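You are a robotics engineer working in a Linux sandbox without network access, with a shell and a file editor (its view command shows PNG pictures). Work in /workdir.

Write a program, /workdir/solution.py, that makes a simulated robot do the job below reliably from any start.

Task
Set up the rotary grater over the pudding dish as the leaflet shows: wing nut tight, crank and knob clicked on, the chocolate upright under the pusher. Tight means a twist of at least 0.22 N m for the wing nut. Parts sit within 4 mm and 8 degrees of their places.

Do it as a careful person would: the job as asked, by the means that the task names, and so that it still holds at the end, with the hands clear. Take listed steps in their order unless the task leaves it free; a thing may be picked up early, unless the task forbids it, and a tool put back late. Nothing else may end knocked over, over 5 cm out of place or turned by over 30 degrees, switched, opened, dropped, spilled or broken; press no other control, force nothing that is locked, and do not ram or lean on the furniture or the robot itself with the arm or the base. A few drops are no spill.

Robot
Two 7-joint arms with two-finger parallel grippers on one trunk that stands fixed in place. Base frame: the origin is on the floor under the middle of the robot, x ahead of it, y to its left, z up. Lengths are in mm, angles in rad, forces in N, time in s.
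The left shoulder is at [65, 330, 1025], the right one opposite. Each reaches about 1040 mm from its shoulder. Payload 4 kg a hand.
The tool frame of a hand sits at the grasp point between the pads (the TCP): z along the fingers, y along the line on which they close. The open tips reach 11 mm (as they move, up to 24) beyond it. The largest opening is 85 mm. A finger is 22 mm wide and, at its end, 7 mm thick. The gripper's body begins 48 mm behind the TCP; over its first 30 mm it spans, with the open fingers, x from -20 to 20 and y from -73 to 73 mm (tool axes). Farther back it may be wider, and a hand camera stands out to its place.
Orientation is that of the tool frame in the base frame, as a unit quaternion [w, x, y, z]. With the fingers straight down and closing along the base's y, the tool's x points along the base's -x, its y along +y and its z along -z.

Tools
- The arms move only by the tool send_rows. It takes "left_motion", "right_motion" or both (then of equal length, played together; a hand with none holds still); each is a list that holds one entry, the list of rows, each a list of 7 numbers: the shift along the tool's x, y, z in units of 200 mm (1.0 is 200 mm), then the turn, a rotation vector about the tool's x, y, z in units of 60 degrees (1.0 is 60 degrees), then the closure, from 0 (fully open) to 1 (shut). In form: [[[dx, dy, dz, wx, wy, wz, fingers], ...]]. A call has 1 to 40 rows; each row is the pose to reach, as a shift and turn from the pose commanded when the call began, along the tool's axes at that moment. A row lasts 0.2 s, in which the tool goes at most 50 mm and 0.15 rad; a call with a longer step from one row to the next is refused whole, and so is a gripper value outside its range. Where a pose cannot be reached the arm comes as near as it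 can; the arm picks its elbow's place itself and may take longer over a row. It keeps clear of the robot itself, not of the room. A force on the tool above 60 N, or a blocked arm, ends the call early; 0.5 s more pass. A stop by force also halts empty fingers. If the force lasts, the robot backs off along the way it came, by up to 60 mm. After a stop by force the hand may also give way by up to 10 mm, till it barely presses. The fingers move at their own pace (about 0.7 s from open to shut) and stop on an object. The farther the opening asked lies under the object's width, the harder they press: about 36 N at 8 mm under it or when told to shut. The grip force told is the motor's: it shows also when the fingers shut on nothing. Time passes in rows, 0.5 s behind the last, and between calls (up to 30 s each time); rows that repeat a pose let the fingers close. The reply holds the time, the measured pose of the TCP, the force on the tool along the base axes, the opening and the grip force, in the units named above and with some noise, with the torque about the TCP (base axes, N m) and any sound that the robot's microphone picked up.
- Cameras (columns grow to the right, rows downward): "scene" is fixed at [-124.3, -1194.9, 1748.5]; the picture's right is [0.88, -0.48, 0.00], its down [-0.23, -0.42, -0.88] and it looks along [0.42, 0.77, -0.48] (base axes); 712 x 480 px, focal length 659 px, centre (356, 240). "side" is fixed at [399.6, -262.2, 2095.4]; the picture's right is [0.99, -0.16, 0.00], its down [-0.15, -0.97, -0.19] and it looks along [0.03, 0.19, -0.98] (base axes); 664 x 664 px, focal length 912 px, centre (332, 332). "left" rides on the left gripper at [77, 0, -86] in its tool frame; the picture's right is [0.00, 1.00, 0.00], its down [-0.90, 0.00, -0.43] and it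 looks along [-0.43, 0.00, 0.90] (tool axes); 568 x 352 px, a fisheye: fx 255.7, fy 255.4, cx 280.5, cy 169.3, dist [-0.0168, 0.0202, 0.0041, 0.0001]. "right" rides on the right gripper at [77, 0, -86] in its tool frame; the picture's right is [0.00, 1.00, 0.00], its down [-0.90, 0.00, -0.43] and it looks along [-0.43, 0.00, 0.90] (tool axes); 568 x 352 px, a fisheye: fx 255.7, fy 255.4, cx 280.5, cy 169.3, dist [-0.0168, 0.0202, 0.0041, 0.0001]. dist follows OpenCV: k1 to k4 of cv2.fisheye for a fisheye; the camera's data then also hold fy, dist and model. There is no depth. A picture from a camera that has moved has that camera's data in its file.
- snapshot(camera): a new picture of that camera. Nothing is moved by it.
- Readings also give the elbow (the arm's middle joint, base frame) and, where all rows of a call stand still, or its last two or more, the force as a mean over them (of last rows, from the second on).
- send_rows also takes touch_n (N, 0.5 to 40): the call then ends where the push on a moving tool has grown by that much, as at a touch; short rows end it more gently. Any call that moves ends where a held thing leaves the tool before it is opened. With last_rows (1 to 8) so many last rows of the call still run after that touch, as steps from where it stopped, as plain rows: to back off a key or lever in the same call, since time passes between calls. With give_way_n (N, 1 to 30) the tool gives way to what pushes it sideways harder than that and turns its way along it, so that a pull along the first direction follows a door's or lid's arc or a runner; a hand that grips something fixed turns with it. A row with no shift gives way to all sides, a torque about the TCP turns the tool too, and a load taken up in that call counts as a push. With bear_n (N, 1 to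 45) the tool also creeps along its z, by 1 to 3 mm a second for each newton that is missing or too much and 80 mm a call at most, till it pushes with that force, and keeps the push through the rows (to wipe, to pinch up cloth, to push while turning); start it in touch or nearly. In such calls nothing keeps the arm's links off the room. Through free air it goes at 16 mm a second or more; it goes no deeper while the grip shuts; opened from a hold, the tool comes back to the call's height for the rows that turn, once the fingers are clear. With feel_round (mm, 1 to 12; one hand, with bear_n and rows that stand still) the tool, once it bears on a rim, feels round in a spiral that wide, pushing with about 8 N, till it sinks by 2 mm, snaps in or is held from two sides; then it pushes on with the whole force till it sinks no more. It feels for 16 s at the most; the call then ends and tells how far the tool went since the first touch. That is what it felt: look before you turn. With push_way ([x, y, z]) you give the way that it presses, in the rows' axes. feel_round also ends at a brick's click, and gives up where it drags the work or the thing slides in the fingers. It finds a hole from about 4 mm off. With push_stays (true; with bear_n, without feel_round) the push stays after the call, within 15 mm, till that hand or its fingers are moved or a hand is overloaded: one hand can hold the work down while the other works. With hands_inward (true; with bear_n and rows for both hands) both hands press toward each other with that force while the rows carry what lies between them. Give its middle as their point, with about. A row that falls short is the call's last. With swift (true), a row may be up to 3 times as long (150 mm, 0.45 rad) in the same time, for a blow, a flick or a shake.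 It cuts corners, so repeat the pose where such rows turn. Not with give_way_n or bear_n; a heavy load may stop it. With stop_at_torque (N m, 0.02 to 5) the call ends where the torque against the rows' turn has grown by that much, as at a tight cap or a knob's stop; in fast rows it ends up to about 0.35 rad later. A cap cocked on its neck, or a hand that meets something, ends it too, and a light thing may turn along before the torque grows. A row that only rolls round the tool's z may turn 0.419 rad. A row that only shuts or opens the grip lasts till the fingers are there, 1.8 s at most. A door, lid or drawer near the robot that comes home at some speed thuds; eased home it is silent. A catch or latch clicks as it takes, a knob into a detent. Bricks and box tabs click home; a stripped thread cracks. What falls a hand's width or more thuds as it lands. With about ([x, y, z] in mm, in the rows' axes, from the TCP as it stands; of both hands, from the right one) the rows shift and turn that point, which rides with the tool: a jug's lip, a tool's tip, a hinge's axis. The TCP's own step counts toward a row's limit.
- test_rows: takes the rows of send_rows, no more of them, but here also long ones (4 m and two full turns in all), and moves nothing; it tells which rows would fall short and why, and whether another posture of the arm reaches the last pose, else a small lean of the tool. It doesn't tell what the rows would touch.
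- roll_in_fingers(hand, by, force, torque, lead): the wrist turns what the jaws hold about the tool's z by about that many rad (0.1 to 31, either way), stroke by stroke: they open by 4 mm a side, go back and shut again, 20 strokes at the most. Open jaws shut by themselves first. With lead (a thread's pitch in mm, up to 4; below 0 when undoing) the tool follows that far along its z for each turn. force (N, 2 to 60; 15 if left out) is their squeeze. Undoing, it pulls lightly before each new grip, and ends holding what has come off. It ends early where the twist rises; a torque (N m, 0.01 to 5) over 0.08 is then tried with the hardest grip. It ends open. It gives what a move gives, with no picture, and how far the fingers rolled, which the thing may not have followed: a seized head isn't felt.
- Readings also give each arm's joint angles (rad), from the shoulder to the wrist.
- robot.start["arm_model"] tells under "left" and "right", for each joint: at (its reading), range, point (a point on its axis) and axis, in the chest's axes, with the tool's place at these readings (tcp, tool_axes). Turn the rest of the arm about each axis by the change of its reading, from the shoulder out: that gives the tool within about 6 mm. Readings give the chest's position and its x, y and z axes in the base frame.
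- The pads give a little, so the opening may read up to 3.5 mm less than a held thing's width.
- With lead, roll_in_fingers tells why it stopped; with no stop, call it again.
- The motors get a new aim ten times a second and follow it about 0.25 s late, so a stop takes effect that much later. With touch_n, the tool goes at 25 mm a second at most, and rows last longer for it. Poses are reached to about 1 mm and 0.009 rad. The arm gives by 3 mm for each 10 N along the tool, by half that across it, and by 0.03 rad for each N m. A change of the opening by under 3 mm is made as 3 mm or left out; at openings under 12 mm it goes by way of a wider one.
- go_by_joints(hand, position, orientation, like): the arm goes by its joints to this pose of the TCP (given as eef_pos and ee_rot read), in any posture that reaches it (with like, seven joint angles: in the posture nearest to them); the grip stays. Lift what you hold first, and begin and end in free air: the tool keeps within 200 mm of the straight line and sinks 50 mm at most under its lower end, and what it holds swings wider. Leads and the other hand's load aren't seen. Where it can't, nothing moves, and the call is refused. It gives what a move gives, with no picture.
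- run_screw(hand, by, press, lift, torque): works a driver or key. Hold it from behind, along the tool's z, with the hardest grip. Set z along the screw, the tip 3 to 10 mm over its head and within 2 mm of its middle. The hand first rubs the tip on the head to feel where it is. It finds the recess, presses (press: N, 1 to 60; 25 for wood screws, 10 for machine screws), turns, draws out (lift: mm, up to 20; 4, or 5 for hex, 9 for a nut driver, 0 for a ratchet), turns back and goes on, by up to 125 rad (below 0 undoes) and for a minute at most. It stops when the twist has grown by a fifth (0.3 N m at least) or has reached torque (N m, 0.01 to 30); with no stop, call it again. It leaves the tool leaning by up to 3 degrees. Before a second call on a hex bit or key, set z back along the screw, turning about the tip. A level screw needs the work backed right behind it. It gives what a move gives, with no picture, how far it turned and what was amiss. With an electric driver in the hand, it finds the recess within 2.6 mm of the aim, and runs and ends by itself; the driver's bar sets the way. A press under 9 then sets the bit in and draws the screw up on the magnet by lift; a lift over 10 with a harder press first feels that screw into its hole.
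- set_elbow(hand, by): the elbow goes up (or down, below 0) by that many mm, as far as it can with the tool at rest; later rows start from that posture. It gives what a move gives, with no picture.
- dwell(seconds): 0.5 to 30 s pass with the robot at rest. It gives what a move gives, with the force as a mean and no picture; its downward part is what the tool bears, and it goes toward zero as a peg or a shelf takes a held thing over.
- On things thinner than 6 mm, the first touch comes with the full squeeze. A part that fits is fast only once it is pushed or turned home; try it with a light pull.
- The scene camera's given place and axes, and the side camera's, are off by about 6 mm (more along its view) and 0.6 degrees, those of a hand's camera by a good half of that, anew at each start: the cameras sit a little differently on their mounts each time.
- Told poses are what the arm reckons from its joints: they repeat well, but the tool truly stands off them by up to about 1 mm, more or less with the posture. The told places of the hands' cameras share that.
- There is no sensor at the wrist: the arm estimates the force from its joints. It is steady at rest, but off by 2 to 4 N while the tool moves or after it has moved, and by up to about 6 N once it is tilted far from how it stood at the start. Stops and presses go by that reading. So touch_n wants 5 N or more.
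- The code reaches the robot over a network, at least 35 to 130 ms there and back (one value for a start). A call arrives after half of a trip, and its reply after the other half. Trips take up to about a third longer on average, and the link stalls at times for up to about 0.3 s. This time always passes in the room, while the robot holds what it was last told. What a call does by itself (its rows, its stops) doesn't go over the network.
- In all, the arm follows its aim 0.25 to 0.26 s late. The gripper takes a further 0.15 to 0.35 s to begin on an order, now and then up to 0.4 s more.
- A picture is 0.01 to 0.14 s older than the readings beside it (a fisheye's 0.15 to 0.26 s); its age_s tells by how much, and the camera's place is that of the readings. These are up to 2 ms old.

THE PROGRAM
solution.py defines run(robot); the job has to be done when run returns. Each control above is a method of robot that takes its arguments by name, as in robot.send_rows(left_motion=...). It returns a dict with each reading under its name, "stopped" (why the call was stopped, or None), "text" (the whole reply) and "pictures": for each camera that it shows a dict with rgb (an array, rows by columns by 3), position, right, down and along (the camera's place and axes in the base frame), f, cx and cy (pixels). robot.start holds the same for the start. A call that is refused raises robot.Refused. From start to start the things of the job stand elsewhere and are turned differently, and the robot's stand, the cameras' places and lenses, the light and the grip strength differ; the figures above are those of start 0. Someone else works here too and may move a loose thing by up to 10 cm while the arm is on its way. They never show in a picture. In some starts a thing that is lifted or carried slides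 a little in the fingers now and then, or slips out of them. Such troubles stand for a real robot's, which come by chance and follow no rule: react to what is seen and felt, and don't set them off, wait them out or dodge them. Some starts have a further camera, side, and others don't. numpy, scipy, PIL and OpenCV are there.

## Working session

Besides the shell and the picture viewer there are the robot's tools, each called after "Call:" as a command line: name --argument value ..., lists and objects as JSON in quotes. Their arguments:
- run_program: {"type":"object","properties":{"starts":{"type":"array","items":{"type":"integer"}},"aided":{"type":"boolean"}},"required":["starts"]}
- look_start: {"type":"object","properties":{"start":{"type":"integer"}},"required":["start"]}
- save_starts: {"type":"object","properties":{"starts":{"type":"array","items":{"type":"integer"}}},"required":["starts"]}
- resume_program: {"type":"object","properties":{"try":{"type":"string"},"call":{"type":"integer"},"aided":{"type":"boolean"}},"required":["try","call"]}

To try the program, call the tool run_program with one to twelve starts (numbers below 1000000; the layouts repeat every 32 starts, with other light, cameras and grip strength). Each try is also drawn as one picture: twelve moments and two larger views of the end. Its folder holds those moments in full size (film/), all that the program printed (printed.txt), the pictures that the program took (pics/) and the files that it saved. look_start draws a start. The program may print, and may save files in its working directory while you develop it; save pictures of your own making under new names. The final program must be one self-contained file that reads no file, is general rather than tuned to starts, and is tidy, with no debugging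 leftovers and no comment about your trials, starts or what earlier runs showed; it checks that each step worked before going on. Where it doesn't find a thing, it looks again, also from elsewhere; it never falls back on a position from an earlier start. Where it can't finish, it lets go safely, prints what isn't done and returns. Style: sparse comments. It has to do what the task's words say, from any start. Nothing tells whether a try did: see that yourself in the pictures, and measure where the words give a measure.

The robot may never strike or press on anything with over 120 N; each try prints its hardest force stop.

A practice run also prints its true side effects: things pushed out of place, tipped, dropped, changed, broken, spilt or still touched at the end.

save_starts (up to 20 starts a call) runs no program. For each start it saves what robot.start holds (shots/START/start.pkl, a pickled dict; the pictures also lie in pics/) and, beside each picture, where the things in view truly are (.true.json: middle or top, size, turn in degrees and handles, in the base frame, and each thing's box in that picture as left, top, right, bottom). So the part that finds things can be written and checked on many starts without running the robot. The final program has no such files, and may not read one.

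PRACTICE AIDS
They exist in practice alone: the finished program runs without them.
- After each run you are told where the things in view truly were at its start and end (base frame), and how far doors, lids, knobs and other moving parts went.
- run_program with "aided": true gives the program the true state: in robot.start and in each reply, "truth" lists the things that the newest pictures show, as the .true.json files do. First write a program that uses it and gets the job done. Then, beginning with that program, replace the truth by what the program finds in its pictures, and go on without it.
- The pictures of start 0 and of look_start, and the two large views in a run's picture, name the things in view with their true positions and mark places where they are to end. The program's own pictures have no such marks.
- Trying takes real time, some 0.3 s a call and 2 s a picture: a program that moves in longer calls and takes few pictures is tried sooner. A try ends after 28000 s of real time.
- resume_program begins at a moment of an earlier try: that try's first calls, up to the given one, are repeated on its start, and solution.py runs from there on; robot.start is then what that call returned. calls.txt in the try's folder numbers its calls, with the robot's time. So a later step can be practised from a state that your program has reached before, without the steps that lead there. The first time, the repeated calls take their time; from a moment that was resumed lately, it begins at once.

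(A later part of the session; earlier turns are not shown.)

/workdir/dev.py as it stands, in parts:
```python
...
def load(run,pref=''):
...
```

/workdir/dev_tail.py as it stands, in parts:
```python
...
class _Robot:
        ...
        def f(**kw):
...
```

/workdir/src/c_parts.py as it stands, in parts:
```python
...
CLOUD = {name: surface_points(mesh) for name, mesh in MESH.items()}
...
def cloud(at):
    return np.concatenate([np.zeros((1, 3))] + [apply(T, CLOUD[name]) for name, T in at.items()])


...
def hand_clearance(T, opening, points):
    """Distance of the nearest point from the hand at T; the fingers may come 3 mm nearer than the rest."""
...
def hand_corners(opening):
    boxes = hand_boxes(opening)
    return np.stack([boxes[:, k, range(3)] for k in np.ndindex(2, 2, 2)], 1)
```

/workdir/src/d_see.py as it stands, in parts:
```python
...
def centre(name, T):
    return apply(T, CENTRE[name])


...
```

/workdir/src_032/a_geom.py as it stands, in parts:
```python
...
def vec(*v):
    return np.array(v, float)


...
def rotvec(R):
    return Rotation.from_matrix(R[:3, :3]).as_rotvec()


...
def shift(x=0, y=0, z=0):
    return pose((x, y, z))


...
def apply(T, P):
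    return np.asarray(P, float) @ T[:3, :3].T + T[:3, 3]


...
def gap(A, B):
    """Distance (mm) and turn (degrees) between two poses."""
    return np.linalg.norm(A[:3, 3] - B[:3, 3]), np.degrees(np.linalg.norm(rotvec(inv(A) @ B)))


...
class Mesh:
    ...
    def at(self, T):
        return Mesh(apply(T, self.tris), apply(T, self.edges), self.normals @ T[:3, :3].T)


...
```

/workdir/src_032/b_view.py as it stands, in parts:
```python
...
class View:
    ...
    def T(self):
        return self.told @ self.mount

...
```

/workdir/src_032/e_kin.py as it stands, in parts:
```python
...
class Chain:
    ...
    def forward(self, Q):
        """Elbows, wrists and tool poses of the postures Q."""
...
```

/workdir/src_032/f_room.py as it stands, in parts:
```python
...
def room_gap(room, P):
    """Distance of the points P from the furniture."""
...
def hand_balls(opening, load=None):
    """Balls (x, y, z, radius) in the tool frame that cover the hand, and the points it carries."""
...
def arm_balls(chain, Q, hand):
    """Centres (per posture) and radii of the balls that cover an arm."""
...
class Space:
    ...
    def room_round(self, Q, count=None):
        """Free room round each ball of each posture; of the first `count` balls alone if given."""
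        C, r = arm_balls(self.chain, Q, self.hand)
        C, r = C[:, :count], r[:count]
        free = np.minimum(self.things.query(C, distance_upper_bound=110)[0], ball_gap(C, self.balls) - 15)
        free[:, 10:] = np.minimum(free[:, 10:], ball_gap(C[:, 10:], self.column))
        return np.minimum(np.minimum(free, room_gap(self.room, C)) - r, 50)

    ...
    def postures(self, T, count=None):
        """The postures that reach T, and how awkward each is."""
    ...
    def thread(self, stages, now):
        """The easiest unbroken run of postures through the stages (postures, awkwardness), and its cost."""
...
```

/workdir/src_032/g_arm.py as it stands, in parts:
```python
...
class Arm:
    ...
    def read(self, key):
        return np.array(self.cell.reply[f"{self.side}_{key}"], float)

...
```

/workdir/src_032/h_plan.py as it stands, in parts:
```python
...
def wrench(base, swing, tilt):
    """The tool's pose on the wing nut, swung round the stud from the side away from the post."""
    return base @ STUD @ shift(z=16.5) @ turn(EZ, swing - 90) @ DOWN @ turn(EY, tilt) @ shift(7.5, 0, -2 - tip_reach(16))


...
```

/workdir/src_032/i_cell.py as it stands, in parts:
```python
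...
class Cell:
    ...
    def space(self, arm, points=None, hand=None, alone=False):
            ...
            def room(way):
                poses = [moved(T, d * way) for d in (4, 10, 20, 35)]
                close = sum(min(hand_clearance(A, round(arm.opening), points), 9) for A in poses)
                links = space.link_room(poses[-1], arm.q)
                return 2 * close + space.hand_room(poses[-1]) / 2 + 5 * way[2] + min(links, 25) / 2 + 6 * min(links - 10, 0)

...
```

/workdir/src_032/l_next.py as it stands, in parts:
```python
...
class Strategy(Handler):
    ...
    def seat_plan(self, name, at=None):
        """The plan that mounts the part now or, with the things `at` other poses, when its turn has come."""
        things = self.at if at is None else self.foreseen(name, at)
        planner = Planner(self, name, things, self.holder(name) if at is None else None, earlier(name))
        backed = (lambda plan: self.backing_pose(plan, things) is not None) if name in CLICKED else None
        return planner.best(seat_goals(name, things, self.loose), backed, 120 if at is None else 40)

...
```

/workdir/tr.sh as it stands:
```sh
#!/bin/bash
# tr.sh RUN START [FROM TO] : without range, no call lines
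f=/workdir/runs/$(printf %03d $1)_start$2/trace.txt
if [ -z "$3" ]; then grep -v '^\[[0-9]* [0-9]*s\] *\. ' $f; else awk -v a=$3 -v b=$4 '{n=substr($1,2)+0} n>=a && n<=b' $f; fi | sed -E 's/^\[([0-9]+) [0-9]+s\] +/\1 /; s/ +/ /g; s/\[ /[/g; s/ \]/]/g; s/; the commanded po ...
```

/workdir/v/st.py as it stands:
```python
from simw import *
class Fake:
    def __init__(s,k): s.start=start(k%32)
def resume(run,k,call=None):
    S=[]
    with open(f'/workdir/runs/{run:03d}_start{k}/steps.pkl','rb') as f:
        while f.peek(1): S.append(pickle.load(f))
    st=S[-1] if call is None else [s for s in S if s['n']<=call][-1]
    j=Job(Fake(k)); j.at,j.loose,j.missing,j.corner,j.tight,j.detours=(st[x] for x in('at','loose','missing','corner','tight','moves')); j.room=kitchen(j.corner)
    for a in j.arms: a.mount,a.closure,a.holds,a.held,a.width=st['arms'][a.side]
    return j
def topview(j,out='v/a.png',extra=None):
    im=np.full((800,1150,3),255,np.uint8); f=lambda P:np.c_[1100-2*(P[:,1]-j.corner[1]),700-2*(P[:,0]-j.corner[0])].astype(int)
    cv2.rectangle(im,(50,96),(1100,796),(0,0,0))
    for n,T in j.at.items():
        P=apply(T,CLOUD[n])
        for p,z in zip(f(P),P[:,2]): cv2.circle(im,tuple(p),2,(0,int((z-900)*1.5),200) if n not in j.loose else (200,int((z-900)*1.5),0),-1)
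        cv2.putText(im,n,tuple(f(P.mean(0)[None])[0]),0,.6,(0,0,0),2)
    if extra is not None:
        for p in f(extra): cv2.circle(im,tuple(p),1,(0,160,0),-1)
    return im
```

```bash
cd /workdir; cat > v/t1.py <<'E'
exec(open('v/st.py').read())
j=resume(32,11,126); arm=j.left
q=vec(-0.15, 0.394, -0.93, 2.147, 1.011, 0.133, -0.634); q0=vec(1.204, 0.794, 0.253, 1.196, 0.435, 1.511, -2.124)
base=j.at['base']; points=cloud({k: T for k, T in j.at.items() if k not in ("nut", "washer", "base")})
sp=j.space(arm,points,hand_balls(46),alone=True)
for x in (q,q0):
    C,r=arm_balls(arm.chain,x[None],sp.hand); print(x,sp.room_round(x[None],14).round())
    print(C[0,:13].round()); print({k:(room_gap({k:p},C)-r)[0,:13].min().round() for k,p in j.room.items()}, (sp.things.query(C)[0]-r)[0,:13].round())
for tilt in (45,50,40):
  poses=[wrench(base,0,tilt)@shift(z=-45)]+[wrench(base,s,tilt) for s in (0,30,58,30,0,-30,-58)]
  for a in j.arms:
    s2=j.space(a,points,hand_balls(46),alone=True); Q,c=s2.thread([s2.postures(T,14) for T in poses],a.q); print(tilt,a.side,c); 
    if Q and tilt==45: print(np.array(Q))
E
./py v/t1.py
```

```text
[-0.15  0.39 -0.93  2.15  1.01  0.13 -0.63] [[ 50.  50.  50.  50.  35.  -4. -12. -19. -31.  -2.  28.  50.  50.  50.]]
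[[  98.  338. 1122.]
 [ 121.  342. 1181.]
 [ 145.  347. 1240.]
 [ 168.  352. 1298.]
 [ 191.  357. 1357.]
 [ 214.  361. 1415.]
 [ 232.  327. 1378.]
 [ 249.  294. 1342.]
 [ 267.  260. 1307.]
 [ 285.  227. 1271.]
 [ 302.  193. 1235.]
 [ 320.  160. 1199.]
 [ 336.  137. 1164.]]
{'counter': np.float64(221.0), 'fridge': np.float64(-31.0), 'fridge handle': np.float64(365.0), 'hob': np.float64(445.0), 'pot': np.float64(625.0), 'back wall': np.float64(547.0), 'leaflet': np.float64(405.0), 'hood': np.float64(557.0)} [453. 455. 463. 477. 497. 508. 465. 423. 374. 323. 268. 210. 184.]
[ 1.2   0.79  0.25  1.2   0.43  1.51 -2.12] [[50. 50. 50. 50. 50. 50. 50. 50. 50. 50. 50. 50. 50. 50.]]
[[  88.  260. 1098.]
 [ 105.  218. 1142.]
 [ 122.  176. 1186.]
 [ 139.  134. 1231.]
 [ 156.   93. 1275.]
 [ 173.   51. 1319.]
 [ 201.   10. 1298.]
 [ 228.  -30. 1277.]
 [ 255.  -69. 1257.]
 [ 282. -109. 1237.]
 [ 309. -149. 1216.]
 [ 337. -188. 1196.]
 [ 351. -164. 1162.]]
{'counter': np.float64(219.0), 'fridge': np.float64(129.0), 'fridge handle': np.float64(496.0), 'hob': np.float64(207.0), 'pot': np.float64(305.0), 'back wall': np.float64(531.0), 'leaflet': np.float64(391.0), 'hood': np.float64(433.0)} [410. 387. 370. 358. 355. 347. 320. 297. 267. 242. 221. 205. 178.]
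45 right 19.75727545152395
[[ 0.3   0.76 -1.44  2.05 -1.64 -1.62  0.9 ]
 [ 0.28  0.82 -1.35  2.06 -1.54 -1.55  0.89]
 [-0.15  0.89 -1.61  2.28 -1.3  -1.24  1.33]
 [-0.47  1.16 -1.79  2.24 -1.39 -0.97  2.14]
 [-0.15  0.89 -1.61  2.28 -1.3  -1.24  1.33]
 [ 0.32  0.7  -1.2   2.06 -1.6  -1.38  0.9 ]
 [ 0.68  0.73 -0.8   1.67 -1.93 -1.54  0.75]
 [ 0.87  0.84 -0.46  1.26 -2.24 -1.72  0.7 ]]
45 left 28.84069151597826
[[-1.61 -0.36 -2.68  1.99 -2.2  -0.69  1.3 ]
 [-1.75 -0.43 -2.75  2.   -2.08 -0.59  1.21]
 [-1.66 -0.68 -2.59  1.59 -2.6  -1.02  1.27]
 [-1.86 -0.87 -2.69  1.14 -2.76 -1.51  1.1 ]
 [-1.66 -0.68 -2.59  1.59 -2.6  -1.02  1.27]
 [-1.52 -0.49 -2.41  1.99 -2.32 -0.47  1.41]
 [-1.57 -0.38 -2.19  2.24 -2.33  0.16  2.01]
 [-1.97 -0.39 -2.21  2.22 -1.69  0.73  2.04]]
50 right inf
50 left inf
40 right 14.884821844238644
40 left 16.04913393537997
```

```bash
cd /workdir && ls runs/032_start11 | head; sed -n '130,140p' runs/032_start11/calls.txt | cut -c1-300; grep -l "leant" runs/03[12]_*/trace.txt; grep -h "leant" runs/03[12]_*/trace.txt | cut -c1-250
```

```text
calls.txt
film
film.png
log.pkl
pics
printed.txt
solution.py
steps.pkl
trace.txt
130 250.2 s dwell
131 250.3 s snapshot
132 253.2 s send_rows
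133 255.8 s send_rows
134 257.4 s send_rows
135 261.8 s send_rows
136 263.5 s send_rows
137 268.1 s send_rows
138 270.4 s send_rows
139 272.6 s send_rows
140 277.1 s go_by_joints
runs/031_start11/trace.txt
runs/031_start2/trace.txt
runs/032_start11/trace.txt
[169 366s]      . send l [432.   -2.3 959.1] F [ 1.4 -2.   0.2] Mz -0.13 sw -55 0 op 14.9 {'stop_at_torque': 0.7} the left forearm leant on something, up to 73 N | stopped in row 16 (left hand): the arm was blocked (forearm on something outside); the
[170 368s]      . send l [430.8  -3.2 959.3] F [1.4 1.1 1.3] Mz -0.12 sw -56 0 op 45.9  the left forearm leant on something, up to 22 N
[171 370s]      . send l [439.3 -18.1 958.4] F [ 0.  -0.1 -0.4] Mz 0.04 sw 59 130 op 45.9  the left forearm leant on something, up to 9 N
[177 391s]      . send l [433.7  -5.  959.6] F [ 2.9  0.3 -3. ] Mz -0.14 sw -56 244 op 14.9 {'stop_at_torque': 0.7} the left upper arm leant on something, up to 20 N | stopped in row 12 (left hand): the arm was blocked (upper arm on something outside
[178 393s]      . send l [433.2  -5.8 960.4] F [2.4 0.8 0. ] Mz -0.14 sw -56 244 op 45.9  the left upper arm leant on something, up to 18 N
[179 395s]      . send l [438.4 -18.6 957.4] F [0.1 0.1 0.1] Mz 0.12 sw 58 310 op 45.9  the left forearm leant on something, up to 6 N
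[185 417s]      . send l [434.1  -6.1 959.4] F [1.6 0.5 0.9] Mz -0.03 sw -56 425 op 33.2 {'stop_at_torque': 0.7} the left upper arm leant on something, up to 15 N | stopped in row 11 (left hand): the arm was blocked; the commanded pose is now the mea
[189 427s]      . send l [434.1  -5.7 959.3] F [0.3 2.5 0.1] Mz -0.13 sw -56 441 op 14.9 {'stop_at_torque': 0.7} the left upper arm leant on something, up to 30 N | stopped in row 10 (left hand): the arm was blocked (upper arm on something outside); 
[190 429s]      . send l [434.   -6.6 960.3] F [1.1 0.  0.4] Mz 0.0 sw -56 441 op 45.6  the left upper arm leant on something, up to 10 N
[191 432s]      . send l [436.3 -18.5 957.7] F [-0.9  2.2  0.4] Mz 0.21 sw 59 491 op 46.5  the left forearm leant on something, up to 5 N
[193 444s]      . send l [433.7  -4.8 958.6] F [-5.3 10.5  5. ] Mz 0.09 sw -54 491 op 15.2 {'stop_at_torque': 0.7} the left forearm leant on something, up to 47 N | stopped in row 17 (left hand): the arm was blocked (upper arm on something outside); 
[235 552s]       . send l [550.1  75.6 992.8] F [ 2.4  1.  -0.3] Mz -0.12 op 68.0  the left forearm leant on something, up to 28 N
[236 552s]      . dwell the left forearm leant on something, up to 28 N
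[238 555s]       . send l [549.7  75.4 993.2] F [ 2.   1.1 -0.4] Mz 0.0 op 64.8  the left forearm leant on something, up to 29 N
[239 556s]       . go_b l [554.1  77.4 994.7] F [1.4 1.1 0.3] Mz 0.02 op 64.8  the left forearm leant on something, up to 43 N | stopped (left hand): the arm was blocked (forearm on something outside); the commanded pose is now the measured one
[240 559s]       . send l [554.2  77.4 994.7] F [1.3 1.1 0.3] Mz 0.02 op 64.8  the left forearm leant on something, up to 5 N
[241 560s]       . go_b l [699.2 135.  980.6] F [-0.6 -0.1  0.7] Mz 0.08 op 64.8  the left forearm leant on something, up to 15 N
[135 350s]      . send l [434.9   0.  959.9] F [-0.8  0.1  0.8] Mz -0.15 sw -55 0 op 14.9 {'stop_at_torque': 0.7} the left forearm leant on something, up to 55 N | stopped in row 16 (left hand): the arm was blocked (forearm on something outside); the
[136 352s]      . send l [435.5  -0.4 960.5] F [1.  0.6 0.6] Mz -0.09 sw -55 0 op 45.9  the left forearm leant on something, up to 14 N q [-0.15, 0.394, -0.93, 2.147, 1.011, 0.133, -0.634]
[137 355s]      . send l [438.1 -18.  958.5] F [ 0.8 -0.1  0.6] Mz 0.17 sw 59 130 op 45.9  the left forearm leant on something, up to 8 N q [1.204, 0.794, 0.253, 1.196, 0.435, 1.511, -2.124]
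```

```bash
cd /workdir && cat > v/t1.py <<'E'
exec(open('v/st.py').read())
j=resume(32,11,126); arm=j.left
q=vec(-0.15, 0.394, -0.93, 2.147, 1.011, 0.133, -0.634); q0=vec(1.204, 0.794, 0.253, 1.196, 0.435, 1.511, -2.124)
base=j.at['base']; print(arm.chain.limits)
def ik(ch,q,T,W=np.ones(7)):
    for _ in range(4):
        F=ch.forward(np.r_[q[None],q+1e-4*np.eye(7)])[2]
        tw=lambda A,B: np.r_[(B[:3,3]-A[:3,3])/1000,rotvec(B[:3,:3]@A[:3,:3].T)]
        J=np.stack([tw(F[0],A)/1e-4 for A in F[1:]],1)
        q=q+W*np.linalg.pinv(J*W)@tw(F[0],T) if 0 else q+W*(np.linalg.pinv(J*W)@tw(F[0],T))
    return q
for a,b,x,y in((59,-55,q0,q),(-55,59,q,q0)):
    z=x.copy()
    for s in np.linspace(a,b,60): z=ik(arm.chain,z,wrench(base,s,45))
    print(z,y,arm.chain.forward(z)[0],arm.chain.forward(y)[0])
    print(gap(arm.chain.forward(y)[2][0],wrench(base,b,45)),gap(arm.chain.forward(y)[2][0],wrench(base,b,40)))
E
./py v/t1.py; for s in 0 2 6 8 9 11 12 13 18 19 23 26; do ./tr.sh 32 $s | grep "nut_postures ->" | tr '\n' ' '; done
```

```text
[[-3.05  3.05]
 [-2.2   2.2 ]
 [-3.05  3.05]
 [ 0.03  2.53]
 [-3.05  3.05]
 [-2.04  2.04]
 [-3.05  3.05]]
[-0.08  0.36 -0.79  2.24  3.2   0.11 -2.83] [-0.15  0.39 -0.93  2.15  1.01  0.13 -0.63] [[ 204.34  349.06 1419.67]] [[ 213.74  361.23 1415.34]]
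(np.float64(2.6709178542964818), np.float64(5.435986076139049)) (np.float64(2.673771670513805), np.float64(1.131499692278585))
[ 1.63  1.27  1.58  1.17 -0.51  1.61 -1.43] [ 1.2   0.79  0.25  1.2   0.43  1.51 -2.12] [[  46.5   -73.81 1143.54]] [[ 173.08   50.73 1318.68]]
(np.float64(3.8602737039128407), np.float64(5.207636004741655)) (np.float64(2.1413297498687767), np.float64(1.0005174729636805))
143 nut_postures -> right  133 nut_postures -> right  149 nut_postures -> right  166 nut_postures -> right  129 nut_postures -> right  125 nut_postures -> left  139 nut_postures -> right  161 nut_postures -> right  126 nut_postures -> right  139 nut_postures -> right  115 nut_postures -> right  140 nut_postures -> right  137 nut_postures -> right  
```

```bash
cd /workdir && W=150 ./tr.sh 32 13 273 290; W=150 ./tr.sh 32 19 262 278; cat > v/t2.py <<'E'
exec(open('v/st.py').read())
for k,c in ((13,262),(19,250),(18,94),(12,292)):
    j=resume(32,k,c+8); print(k,{n:centre(n,T)[:2].round() for n,T in j.at.items() if n in j.loose|{'base'}})
E
./py v/t2.py; W=150 ./tr.sh 32 18 94 104;  W=150 ./tr.sh 32 12 292 309
```

```text
273 locate crank M(0.84,123.0) True moved [-0.7 0.6 0.] 0.6deg err [0.2 0.5 0.2] tilt 0 yaw 90.0
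274 . send r [464.6 -213.4 968.7] F [0.7 0.6 -0.1] Mz 0.0 op 37.1 {'touch_n': 12} 
275 . send r [464.9 -213.4 934.1] F [-0.7 1.2 -1.2] Mz 0.15 op 37.1 {'touch_n': 10} 
276 . send r [464.9 -213.4 934.2] F [-0.8 1.3 -1.] Mz 0.15 op 25.0 
277 . send r [464.5 -213.8 958.7] F [0.9 0.4 -1.6] Mz -0.02 op 25.0 
278 . go_b r [465.3 -214.3 974.2] F [0.2 0.4 -2.4] Mz -0.07 op 25.0 
279 . go_b r [450.1 -184. 981.9] F [-0.3 0.7 -1.2] Mz 0.07 op 25.0 
280 . go_b r [443.7 -161.5 986.5] F [-1.8 0. -3.2] Mz -0.07 op 25.0 
281 . go_b r [444.3 -144.6 989.7] F [-2.2 0.3 -3.3] Mz -0.27 op 25.0 
282 . go_b r [451.6 -132.2 991.5] F [-1.4 0.3 -3.2] Mz -0.26 op 25.0 
283 . go_b r [464.7 -122.9 994.8] F [-1.4 -0.2 -4.5] Mz -0.39 op 25.0 
284 . go_b r [485.1 -115.4 1099.2] F [-2.6 -1.9 -3.3] Mz -0.66 op 25.0 
285 . go_b r [513.5 -108.1 1108.1] F [-2.7 -1.3 -2.9] Mz -0.33 op 25.0 
286 . go_b r [513.8 -108. 1007.3] F [-0.5 -3. -1.9] Mz -0.24 op 25.0 
286 back_drum <crank right c29 w25 lean 10/85 cam 0.5 n9 to [513.9 -46.1 1007.5]>
287 . send l [149.8 299.8 1150.1] F [-2.6 1.2 -0.9] Mz 0.25 op 35.5 
288 . go_b l [210.5 227.3 1160.8] F [0.4 -0.6 0.4] Mz 0.21 op 35.5 
289 . go_b l [267. 176.9 1171.1] F [-1.7 -0.2 0.6] Mz 0.2 op 35.5 
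290 . go_b l [514.1 55.8 1078.1] F [-1.1 -0.5 1.2] Mz 0.17 op 35.5 
262 locate crank M(0.78,97.0) True moved [0.5 0.1 -0.] 0.9deg err [0.8 0.4 0.4] tilt 0 yaw 56.0
263 . send r [507. -181. 968.7] F [0.4 -0.6 1.3] Mz 0.09 op 36.5 {'touch_n': 12} 
264 . send r [508.5 -182. 934.8] F [1.6 -2.1 0.6] Mz 0.2 op 36.5 {'touch_n': 10} 
265 . send r [508.5 -181.7 934.6] F [0.4 -1.9 0.9] Mz 0.09 op 24.5 
266 . send r [507.7 -181.8 959.6] F [-0.3 -1.3 -1.3] Mz 0.06 op 24.5 
267 . go_b r [506.6 -181.8 974.2] F [1.1 -2.4 -1.8] Mz 0.17 op 24.5 
268 . go_b r [516.2 -169.7 982.7] F [0.7 -1.8 -0.4] Mz 0.04 op 24.5 
269 . go_b r [523.6 -160. 988.6] F [-0.5 -0.6 -0.3] Mz 0.01 op 24.5 
270 . go_b r [528.2 -151.2 992.3] F [-0.9 0.1 -1.1] Mz 0.01 op 24.5 
271 . go_b r [529. -143.1 995.4] F [1.2 0. -0.5] Mz 0.17 op 24.5 
272 . go_b r [526.1 -133.9 998.3] F [0.1 2.2 -0.2] Mz 0.26 op 24.5 
273 . go_b r [520.7 -122. 1082.6] F [1.1 1.4 -1.7] Mz 0.24 op 24.5 
274 . go_b r [512.8 -108.1 1087.8] F [4. 1.1 0.8] Mz 0.88 op 24.5 
275 . go_b r [513.1 -108.1 1007.5] F [1.9 0.5 0.9] Mz 0.46 op 24.5 
275 back_drum <crank right c23 w25 lean 10/81 cam 0.9 n9 to [512.9 -45.9 1007.5]>
276 . send l [150.1 300. 1150.2] F [1.8 -1.9 1.3] Mz 0.02 op 36.0 
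277 . go_b l [185.4 258.7 1152.7] F [1.1 0.5 2.8] Mz 0.23 op 36.0 
278 . go_b l [274. 169.4 1171.3] F [3.1 0.2 2.8] Mz 0.04 op 36.0 
13 {'base': array([498.,  18.]), 'hopper': array([ 558., -124.]), 'crank': array([ 465., -193.]), 'pusher': array([ 657., -118.]), 'chocolate': array([681., 136.]), 'knob': array([ 513., -208.])}
19 {'base': array([497.,  18.]), 'hopper': array([654., -65.]), 'crank': array([ 519., -164.]), 'pusher': array([ 650., -184.]), 'chocolate': array([616.,  25.]), 'knob': array([ 454., -127.])}
18 {'base': array([599., -81.]), 'drum': array([670.,  90.]), 'dish': array([769., 111.]), 'hopper': array([ 733., -302.]), 'crank': array([ 658., -293.]), 'pusher': array([ 487., -278.]), 'chocolate': array([ 786., -233.]), 'knob': array([ 637., -225.]), 'nut': array([ 586., -219.])}
12 {'base': array([498., 120.]), 'hopper': array([630., -60.]), 'crank': array([514., -72.]), 'pusher': array([671., 114.]), 'chocolate': array([643., 326.]), 'knob': array([406., -67.])}
94 sits washer M(0.90,47.0) moved [0. -0.6 0.] 0.3deg err [-0.6 1.5 -0.5] tilt 0 yaw -78.0
94 step
94 next_move nut
94 next_move -> <nut right c18 w16 lean 20/20 cam 0.3 n8 to [556.4 -110.5 938.6]> True
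94 seat <nut right c18 w16 lean 20/20 cam 0.3 n8 to [556.4 -110.5 938.6]>
94 take <nut right c18 w16 lean 20/20 cam 0.3 n8 to [556.4 -110.5 938.6]>
95 . send r [548.1 -110.8 987.1] F [0.3 0.3 1.6] Mz 0.29 op 28.5 
96 . go_b r [468.6 -126.3 997.6] F [-0.4 0.5 1.1] Mz 0.23 op 28.5 
97 . go_b r [586.7 -226.4 1033.6] F [-0.7 1.2 0.2] Mz 0.11 op 28.5 
98 . go_b r [628.7 -233.1 994.9] F [-1. 0.3 -0.8] Mz 0.0 op 28.5 
99 . go_b r [686.3 -239.3 999.7] F [-0.7 1.7 -0.9] Mz 0.09 op 28.5 
100 . go_b r [668.8 -238. 974.3] F [-0.4 1.2 0.] Mz 0.06 op 28.5 
101 . go_b r [586.6 -219. 967.7] F [-0.3 -0.9 -1.1] Mz 0.0 op 28.5 
102 . send r [585.7 -219.4 983.2] F [-0.4 0.9 -1.2] Mz 0.05 op 28.5 
104 locate nut M(0.72,61.0) True moved [-1. 0.4 0.] 1.1deg err [-0.5 -0.3 0.3] tilt 0 yaw 154.0
292 sits drum M(0.92,79.0) moved [0.3 -1.6 -0.8] 0.9deg err [0.2 2.4 0.5] tilt 90 yaw -2.0
292 step
292 next_move crank
292 next_move -> <crank right c22 w25 lean 10/81 cam 0.9 n6 to [513.9 55.4 1007.5]> True
292 seat <crank right c22 w25 lean 10/81 cam 0.9 n6 to [513.9 55.4 1007.5]>
292 take <crank right c22 w25 lean 10/81 cam 0.9 n6 to [513.9 55.4 1007.5]>
293 . go_b l [512.9 174.5 1067.6] F [-2.4 0. 1.5] Mz 0.03 op 62.8 
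294 . go_b l [596.8 152.5 1097.6] F [-0.2 1.8 1.9] Mz -0.08 op 62.8 
295 . go_b l [707.9 152. 1233.6] F [-1.8 -1.7 2.2] Mz 0.2 op 62.8 
296 . go_b l [690.4 265.9 1290.9] F [-0.6 -0.7 3.8] Mz 0.28 op 62.8 
297 . go_b l [543.7 299.9 1223.7] F [-1. -0.9 1.2] Mz 0.21 op 62.8 
298 . go_b l [371.5 287.7 1172.4] F [0.4 -0.6 3.] Mz 0.02 op 62.8 
299 . go_b l [164.1 264.9 1153.] F [-2.2 0. 1.9] Mz 0.0 op 62.8 
300 . go_b l [150.1 300.5 1150.2] F [-1.3 -1.1 1.4] Mz 0.0 op 62.8 
301 . send r [149.9 -299.9 1150.1] F [-1. 1.5 -0.1] Mz 0.0 op 36.8 
302 . go_b r [433.6 -381.5 1184.2] F [-1.6 2.1 -2.6] Mz -0.19 op 36.8 
303 . go_b r [653.6 -358. 1270.5] F [-1.5 3.1 -1.7] Mz -0.44 op 36.8 
304 . go_b r [748.4 -160.3 1271.4] F [-0.5 3.8 -3.3] Mz -0.44 op 36.8 
305 . go_b r [673.3 1.3 1103.5] F [0.8 0.7 -1.7] Mz 0.09 op 36.8 
306 . go_b r [504.6 -52.6 974.] F [-0.7 1.6 -1.1] Mz -0.06 op 36.8 
307 . send r [505.3 -54. 989.3] F [-1.2 1.3 -2.2] Mz -0.14 op 36.8 
309 locate crank M(0.85,98.0) True moved [-1. -0. 0.] 0.5deg err [0.1 -0.1 0.2] tilt 0 yaw -66.0
```

```bash
cd /workdir && cat > v/t2.py <<'E'
exec(open('v/st.py').read())
for key,n,a,b in (('32:18','grater crank',80,120),('32:12','grater hopper',280,330),('32:8','grater hopper',30,50),('32:0','wing nut',100,122),('31:20','grater hopper',0,400)):
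    last=None
    for s,v in load(key):
        t={t['name']:t for t in s['truth'] or []}.get(n)
        if t and a<=int(s['tag'].split('@')[1])<=b and (t['centre'],t['yaw'])!=last: print(key,s['tag'],t['centre'],t['yaw'],t['tilt']); last=t['centre'],t['yaw']
for s,v in load('32:18'):
    if s['tag'].endswith(('@94','@104')): print(s['tag'],s['right'].round(2))
E
./py v/t2.py; sed -n '94,104p' runs/032_start18/calls.txt; ls runs/032_start18/film runs/032_start18/pics | head -30
```

```text
32:18 aim_washer@87 [658.0, -290.0, 915.0] 64.0 0
32:18 take_nut@104 [602.0, -275.0, 915.0] 48.0 0
32:12 aim_drum@283 [629.0, -60.0, 920.0] 123.0 0
32:12 take_crank@309 [582.0, -90.0, 920.0] 123.0 0
32:8 get_bearings_@32 [693.0, -99.0, 920.0] -100.0 0
32:8 take_hopper@45 [656.0, -171.0, 920.0] -108.0 0
32:0 take_nut@104 [419.0, -202.0, 909.0] -116.0 0
32:0 find_missing_@115 [388.0, -161.0, 909.0] -135.0 0
31:20 get_bearings_@8 [482.0, -53.0, 920.0] -129.0 0
31:20 take_hopper@353 [542.0, -113.0, 920.0] -134.0 0
31:20 aim_hopper@388 [567.0, 78.0, 1083.0] -88.0 0
31:20 aim_hopper@395 [566.0, 77.0, 1057.0] -88.0 0
aim_washer@94 [[   0.76   -0.      0.64  548.1 ]
 [   0.     -1.     -0.01 -110.8 ]
 [   0.64    0.01   -0.76  987.1 ]
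 [   0.      0.      0.      1.  ]]
take_nut@104 [[  -0.84    0.45   -0.31  585.7 ]
 [   0.42    0.89    0.15 -219.2 ]
 [   0.34   -0.     -0.94  982.8 ]
 [   0.      0.      0.      1.  ]]
94 188.1 s snapshot
95 192.0 s send_rows
96 194.9 s go_by_joints
97 197.3 s go_by_joints
98 199.5 s go_by_joints
99 201.5 s go_by_joints
100 203.2 s go_by_joints
101 205.0 s go_by_joints
102 206.0 s send_rows
103 207.1 s dwell
104 207.2 s snapshot
runs/032_start18/film:
00_0s.png
01_25s.png
02_58s.png
03_110s.png
04_144s.png
05_181s.png
06_245s.png
07_309s.png
08_386s.png
09_483s.png
10_633s.png
11_778s.png

runs/032_start18/pics:
000_left.json
000_left.png
000_right.json
000_right.png
000_scene.json
000_scene.png
000_side.json
000_side.png
015_left.json
015_left.png
020_left.json
020_left.png
024_left.json
024_left.png
035_right.json
```

```bash
cd /workdir && cat > v/t2.py <<'E'
exec(open('v/st.py').read())
for k in (13,19):
    S=[]
    with open(f'/workdir/runs/032_start{k}/steps.pkl','rb') as f:
        while f.peek(1): S.append(pickle.load(f))
    st=[s for s in S if 'drum' not in s['loose'] and 'crank' in s['loose']][0]
    j=resume(32,k,st['n']); p=j.seat_plan('crank'); print(k,p.cost,[T[:3,3].round() for T in p.poses])
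    K=apply(j.at['knob'],CLOUD['knob']); kt=cKDTree(K)
    for a,b in zip(p.postures[:-2],p.postures[1:-1]):
        Ts=p.arm.chain.forward(np.linspace(a,b,12))[2]
        print('  hand',min(hand_clearance(T,25,K) for T in Ts).round(1) if 0 else round(min(hand_clearance(T,25,K) for T in Ts),1),'crank',min(kt.query(apply(T@p.held,CLOUD['crank']))[0].min() for T in Ts).round(1),'low',min(apply(T,hand_corners(25))[...,2].min() for T in Ts).round(), min(apply(T@p.held,CLOUD['crank'])[:,2].min() for T in Ts).round())
    for s,v in load(f'32:{k}'):
        t={t['name']:t for t in s['truth'] or []}.get('crank knob')
        if t and t['centre'][2]<930: print(s['tag'],t['centre'],t['yaw'],end='; ')
E
./py v/t2.py
```

```text
13 29.109126276102938 [array([ 465., -214.,  974.]), array([ 450., -184.,  982.]), array([ 444., -162.,  987.]), array([ 445., -145.,  990.]), array([ 452., -132.,  992.]), array([ 465., -123.,  995.]), array([ 485., -115., 1100.]), array([ 514., -108., 1108.]), array([ 514., -108., 1008.])]
  hand 14.6 crank 17.4 low 909.0 900.0
  hand 15 crank 30.1 low 948.0 940.0
  hand 15 crank 54.6 low 952.0 944.0
  hand 15 crank 79.4 low 954.0 942.0
  hand 15 crank 90.3 low 944.0 939.0
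  hand 15 crank 86.4 low 937.0 938.0
  hand 15 crank 86.4 low 937.0 938.0
  hand 15 crank 151.9 low 1036.0 1041.0
  hand 15 crank 93.4 low 945.0 948.0
get_bearings_@11 [513.0, -209.0, 912.0] 137.0; get_bearings_@17 [513.0, -209.0, 912.0] 137.0; get_bearings_@20 [513.0, -209.0, 912.0] 137.0; get_bearings_@27 [513.0, -209.0, 912.0] 137.0; get_bearings_@30 [513.0, -209.0, 912.0] 137.0; get_bearings_@33 [513.0, -209.0, 912.0] 137.0; get_bearings_@36 [513.0, -209.0, 912.0] 137.0; get_bearings_@41 [513.0, -209.0, 912.0] 137.0; get_bearings_@44 [513.0, -209.0, 912.0] 137.0; take_housing@50 [513.0, -209.0, 912.0] 137.0; aim_housing@61 [513.0, -209.0, 912.0] 137.0; aim_housing@68 [513.0, -209.0, 912.0] 137.0; take_washer@76 [513.0, -209.0, 912.0] 137.0; aim_washer@90 [513.0, -209.0, 912.0] 137.0; aim_washer@97 [513.0, -209.0, 912.0] 137.0; take_nut@106 [513.0, -209.0, 912.0] 137.0; aim_nut@119 [513.0, -209.0, 912.0] 137.0; aim_nut@126 [513.0, -209.0, 912.0] 137.0; tighten_@134 [513.0, -209.0, 912.0] 137.0; take_dish@210 [513.0, -209.0, 912.0] 137.0; aim_dish@225 [513.0, -209.0, 912.0] 137.0; aim_dish@232 [513.0, -209.0, 912.0] 137.0; take_drum@239 [513.0, -209.0, 912.0] 137.0; aim_drum@249 [513.0, -209.0, 912.0] 137.0; aim_drum@260 [513.0, -209.0, 912.0] 137.0; take_crank@273 [513.0, -209.0, 912.0] 137.0; aim_crank@295 [508.0, -214.0, 912.0] -141.0; aim_crank@312 [508.0, -214.0, 912.0] -141.0; take_knob@325 [508.0, -214.0, 912.0] -141.0; find_missing_@329 [508.0, -214.0, 912.0] -141.0; find_missing_@333 [508.0, -214.0, 912.0] -141.0; find_missing_@339 [508.0, -214.0, 912.0] -141.0; take_knob@344 [508.0, -214.0, 912.0] -141.0; 19 22.173740002888085 [array([ 507., -182.,  974.]), array([ 516., -170.,  983.]), array([ 524., -160.,  988.]), array([ 528., -152.,  992.]), array([ 529.,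 -143.,  995.]), array([ 526., -133.,  998.]), array([ 521., -122., 1082.]), array([ 513., -108., 1088.]), array([ 513., -108., 1008.])]
  hand 15 crank 43.3 low 909.0 900.0
  hand 15 crank 49.7 low 949.0 939.0
  hand 15 crank 50.5 low 955.0 940.0
  hand 15 crank 56.7 low 958.0 938.0
  hand 15 crank 60.8 low 963.0 935.0
  hand 15 crank 68.0 low 969.0 935.0
  hand 15 crank 74.4 low 977.0 936.0
  hand 15 crank 119.9 low 1044.0 1021.0
  hand 15 crank 60.8 low 964.0 948.0
get_bearings_@8 [454.0, -127.0, 912.0] -73.0; get_bearings_@11 [454.0, -127.0, 912.0] -73.0; get_bearings_@14 [454.0, -127.0, 912.0] -73.0; get_bearings_@23 [454.0, -127.0, 912.0] -73.0; get_bearings_@26 [454.0, -127.0, 912.0] -73.0; get_bearings_@29 [454.0, -127.0, 912.0] -73.0; get_bearings_@32 [454.0, -127.0, 912.0] -73.0; get_bearings_@35 [454.0, -127.0, 912.0] -73.0; get_bearings_@40 [454.0, -127.0, 912.0] -73.0; take_housing@45 [454.0, -127.0, 912.0] -73.0; aim_housing@57 [454.0, -127.0, 912.0] -73.0; aim_housing@64 [454.0, -127.0, 912.0] -73.0; take_washer@71 [454.0, -127.0, 912.0] -73.0; aim_washer@81 [454.0, -127.0, 912.0] -73.0; aim_washer@88 [454.0, -127.0, 912.0] -73.0; take_nut@96 [454.0, -127.0, 912.0] -73.0; aim_nut@106 [454.0, -127.0, 912.0] -73.0; aim_nut@115 [454.0, -127.0, 912.0] -73.0; tighten_@121 [454.0, -127.0, 912.0] -73.0; take_dish@202 [454.0, -127.0, 912.0] -73.0; aim_dish@217 [454.0, -127.0, 912.0] -73.0; aim_dish@224 [454.0, -127.0, 912.0] -73.0; take_drum@229 [454.0, -127.0, 912.0] -73.0; aim_drum@239 [454.0, -127.0, 912.0] -73.0; aim_drum@248 [454.0, -127.0, 912.0] -73.0; take_crank@262 [454.0, -127.0, 912.0] -73.0; aim_crank@284 [447.0, -129.0, 912.0] -154.0; aim_crank@300 [447.0, -129.0, 912.0] -154.0; take_knob@312 [447.0, -129.0, 912.0] -154.0; take_knob@317 [447.0, -129.0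, 912.0] -154.0; 
```

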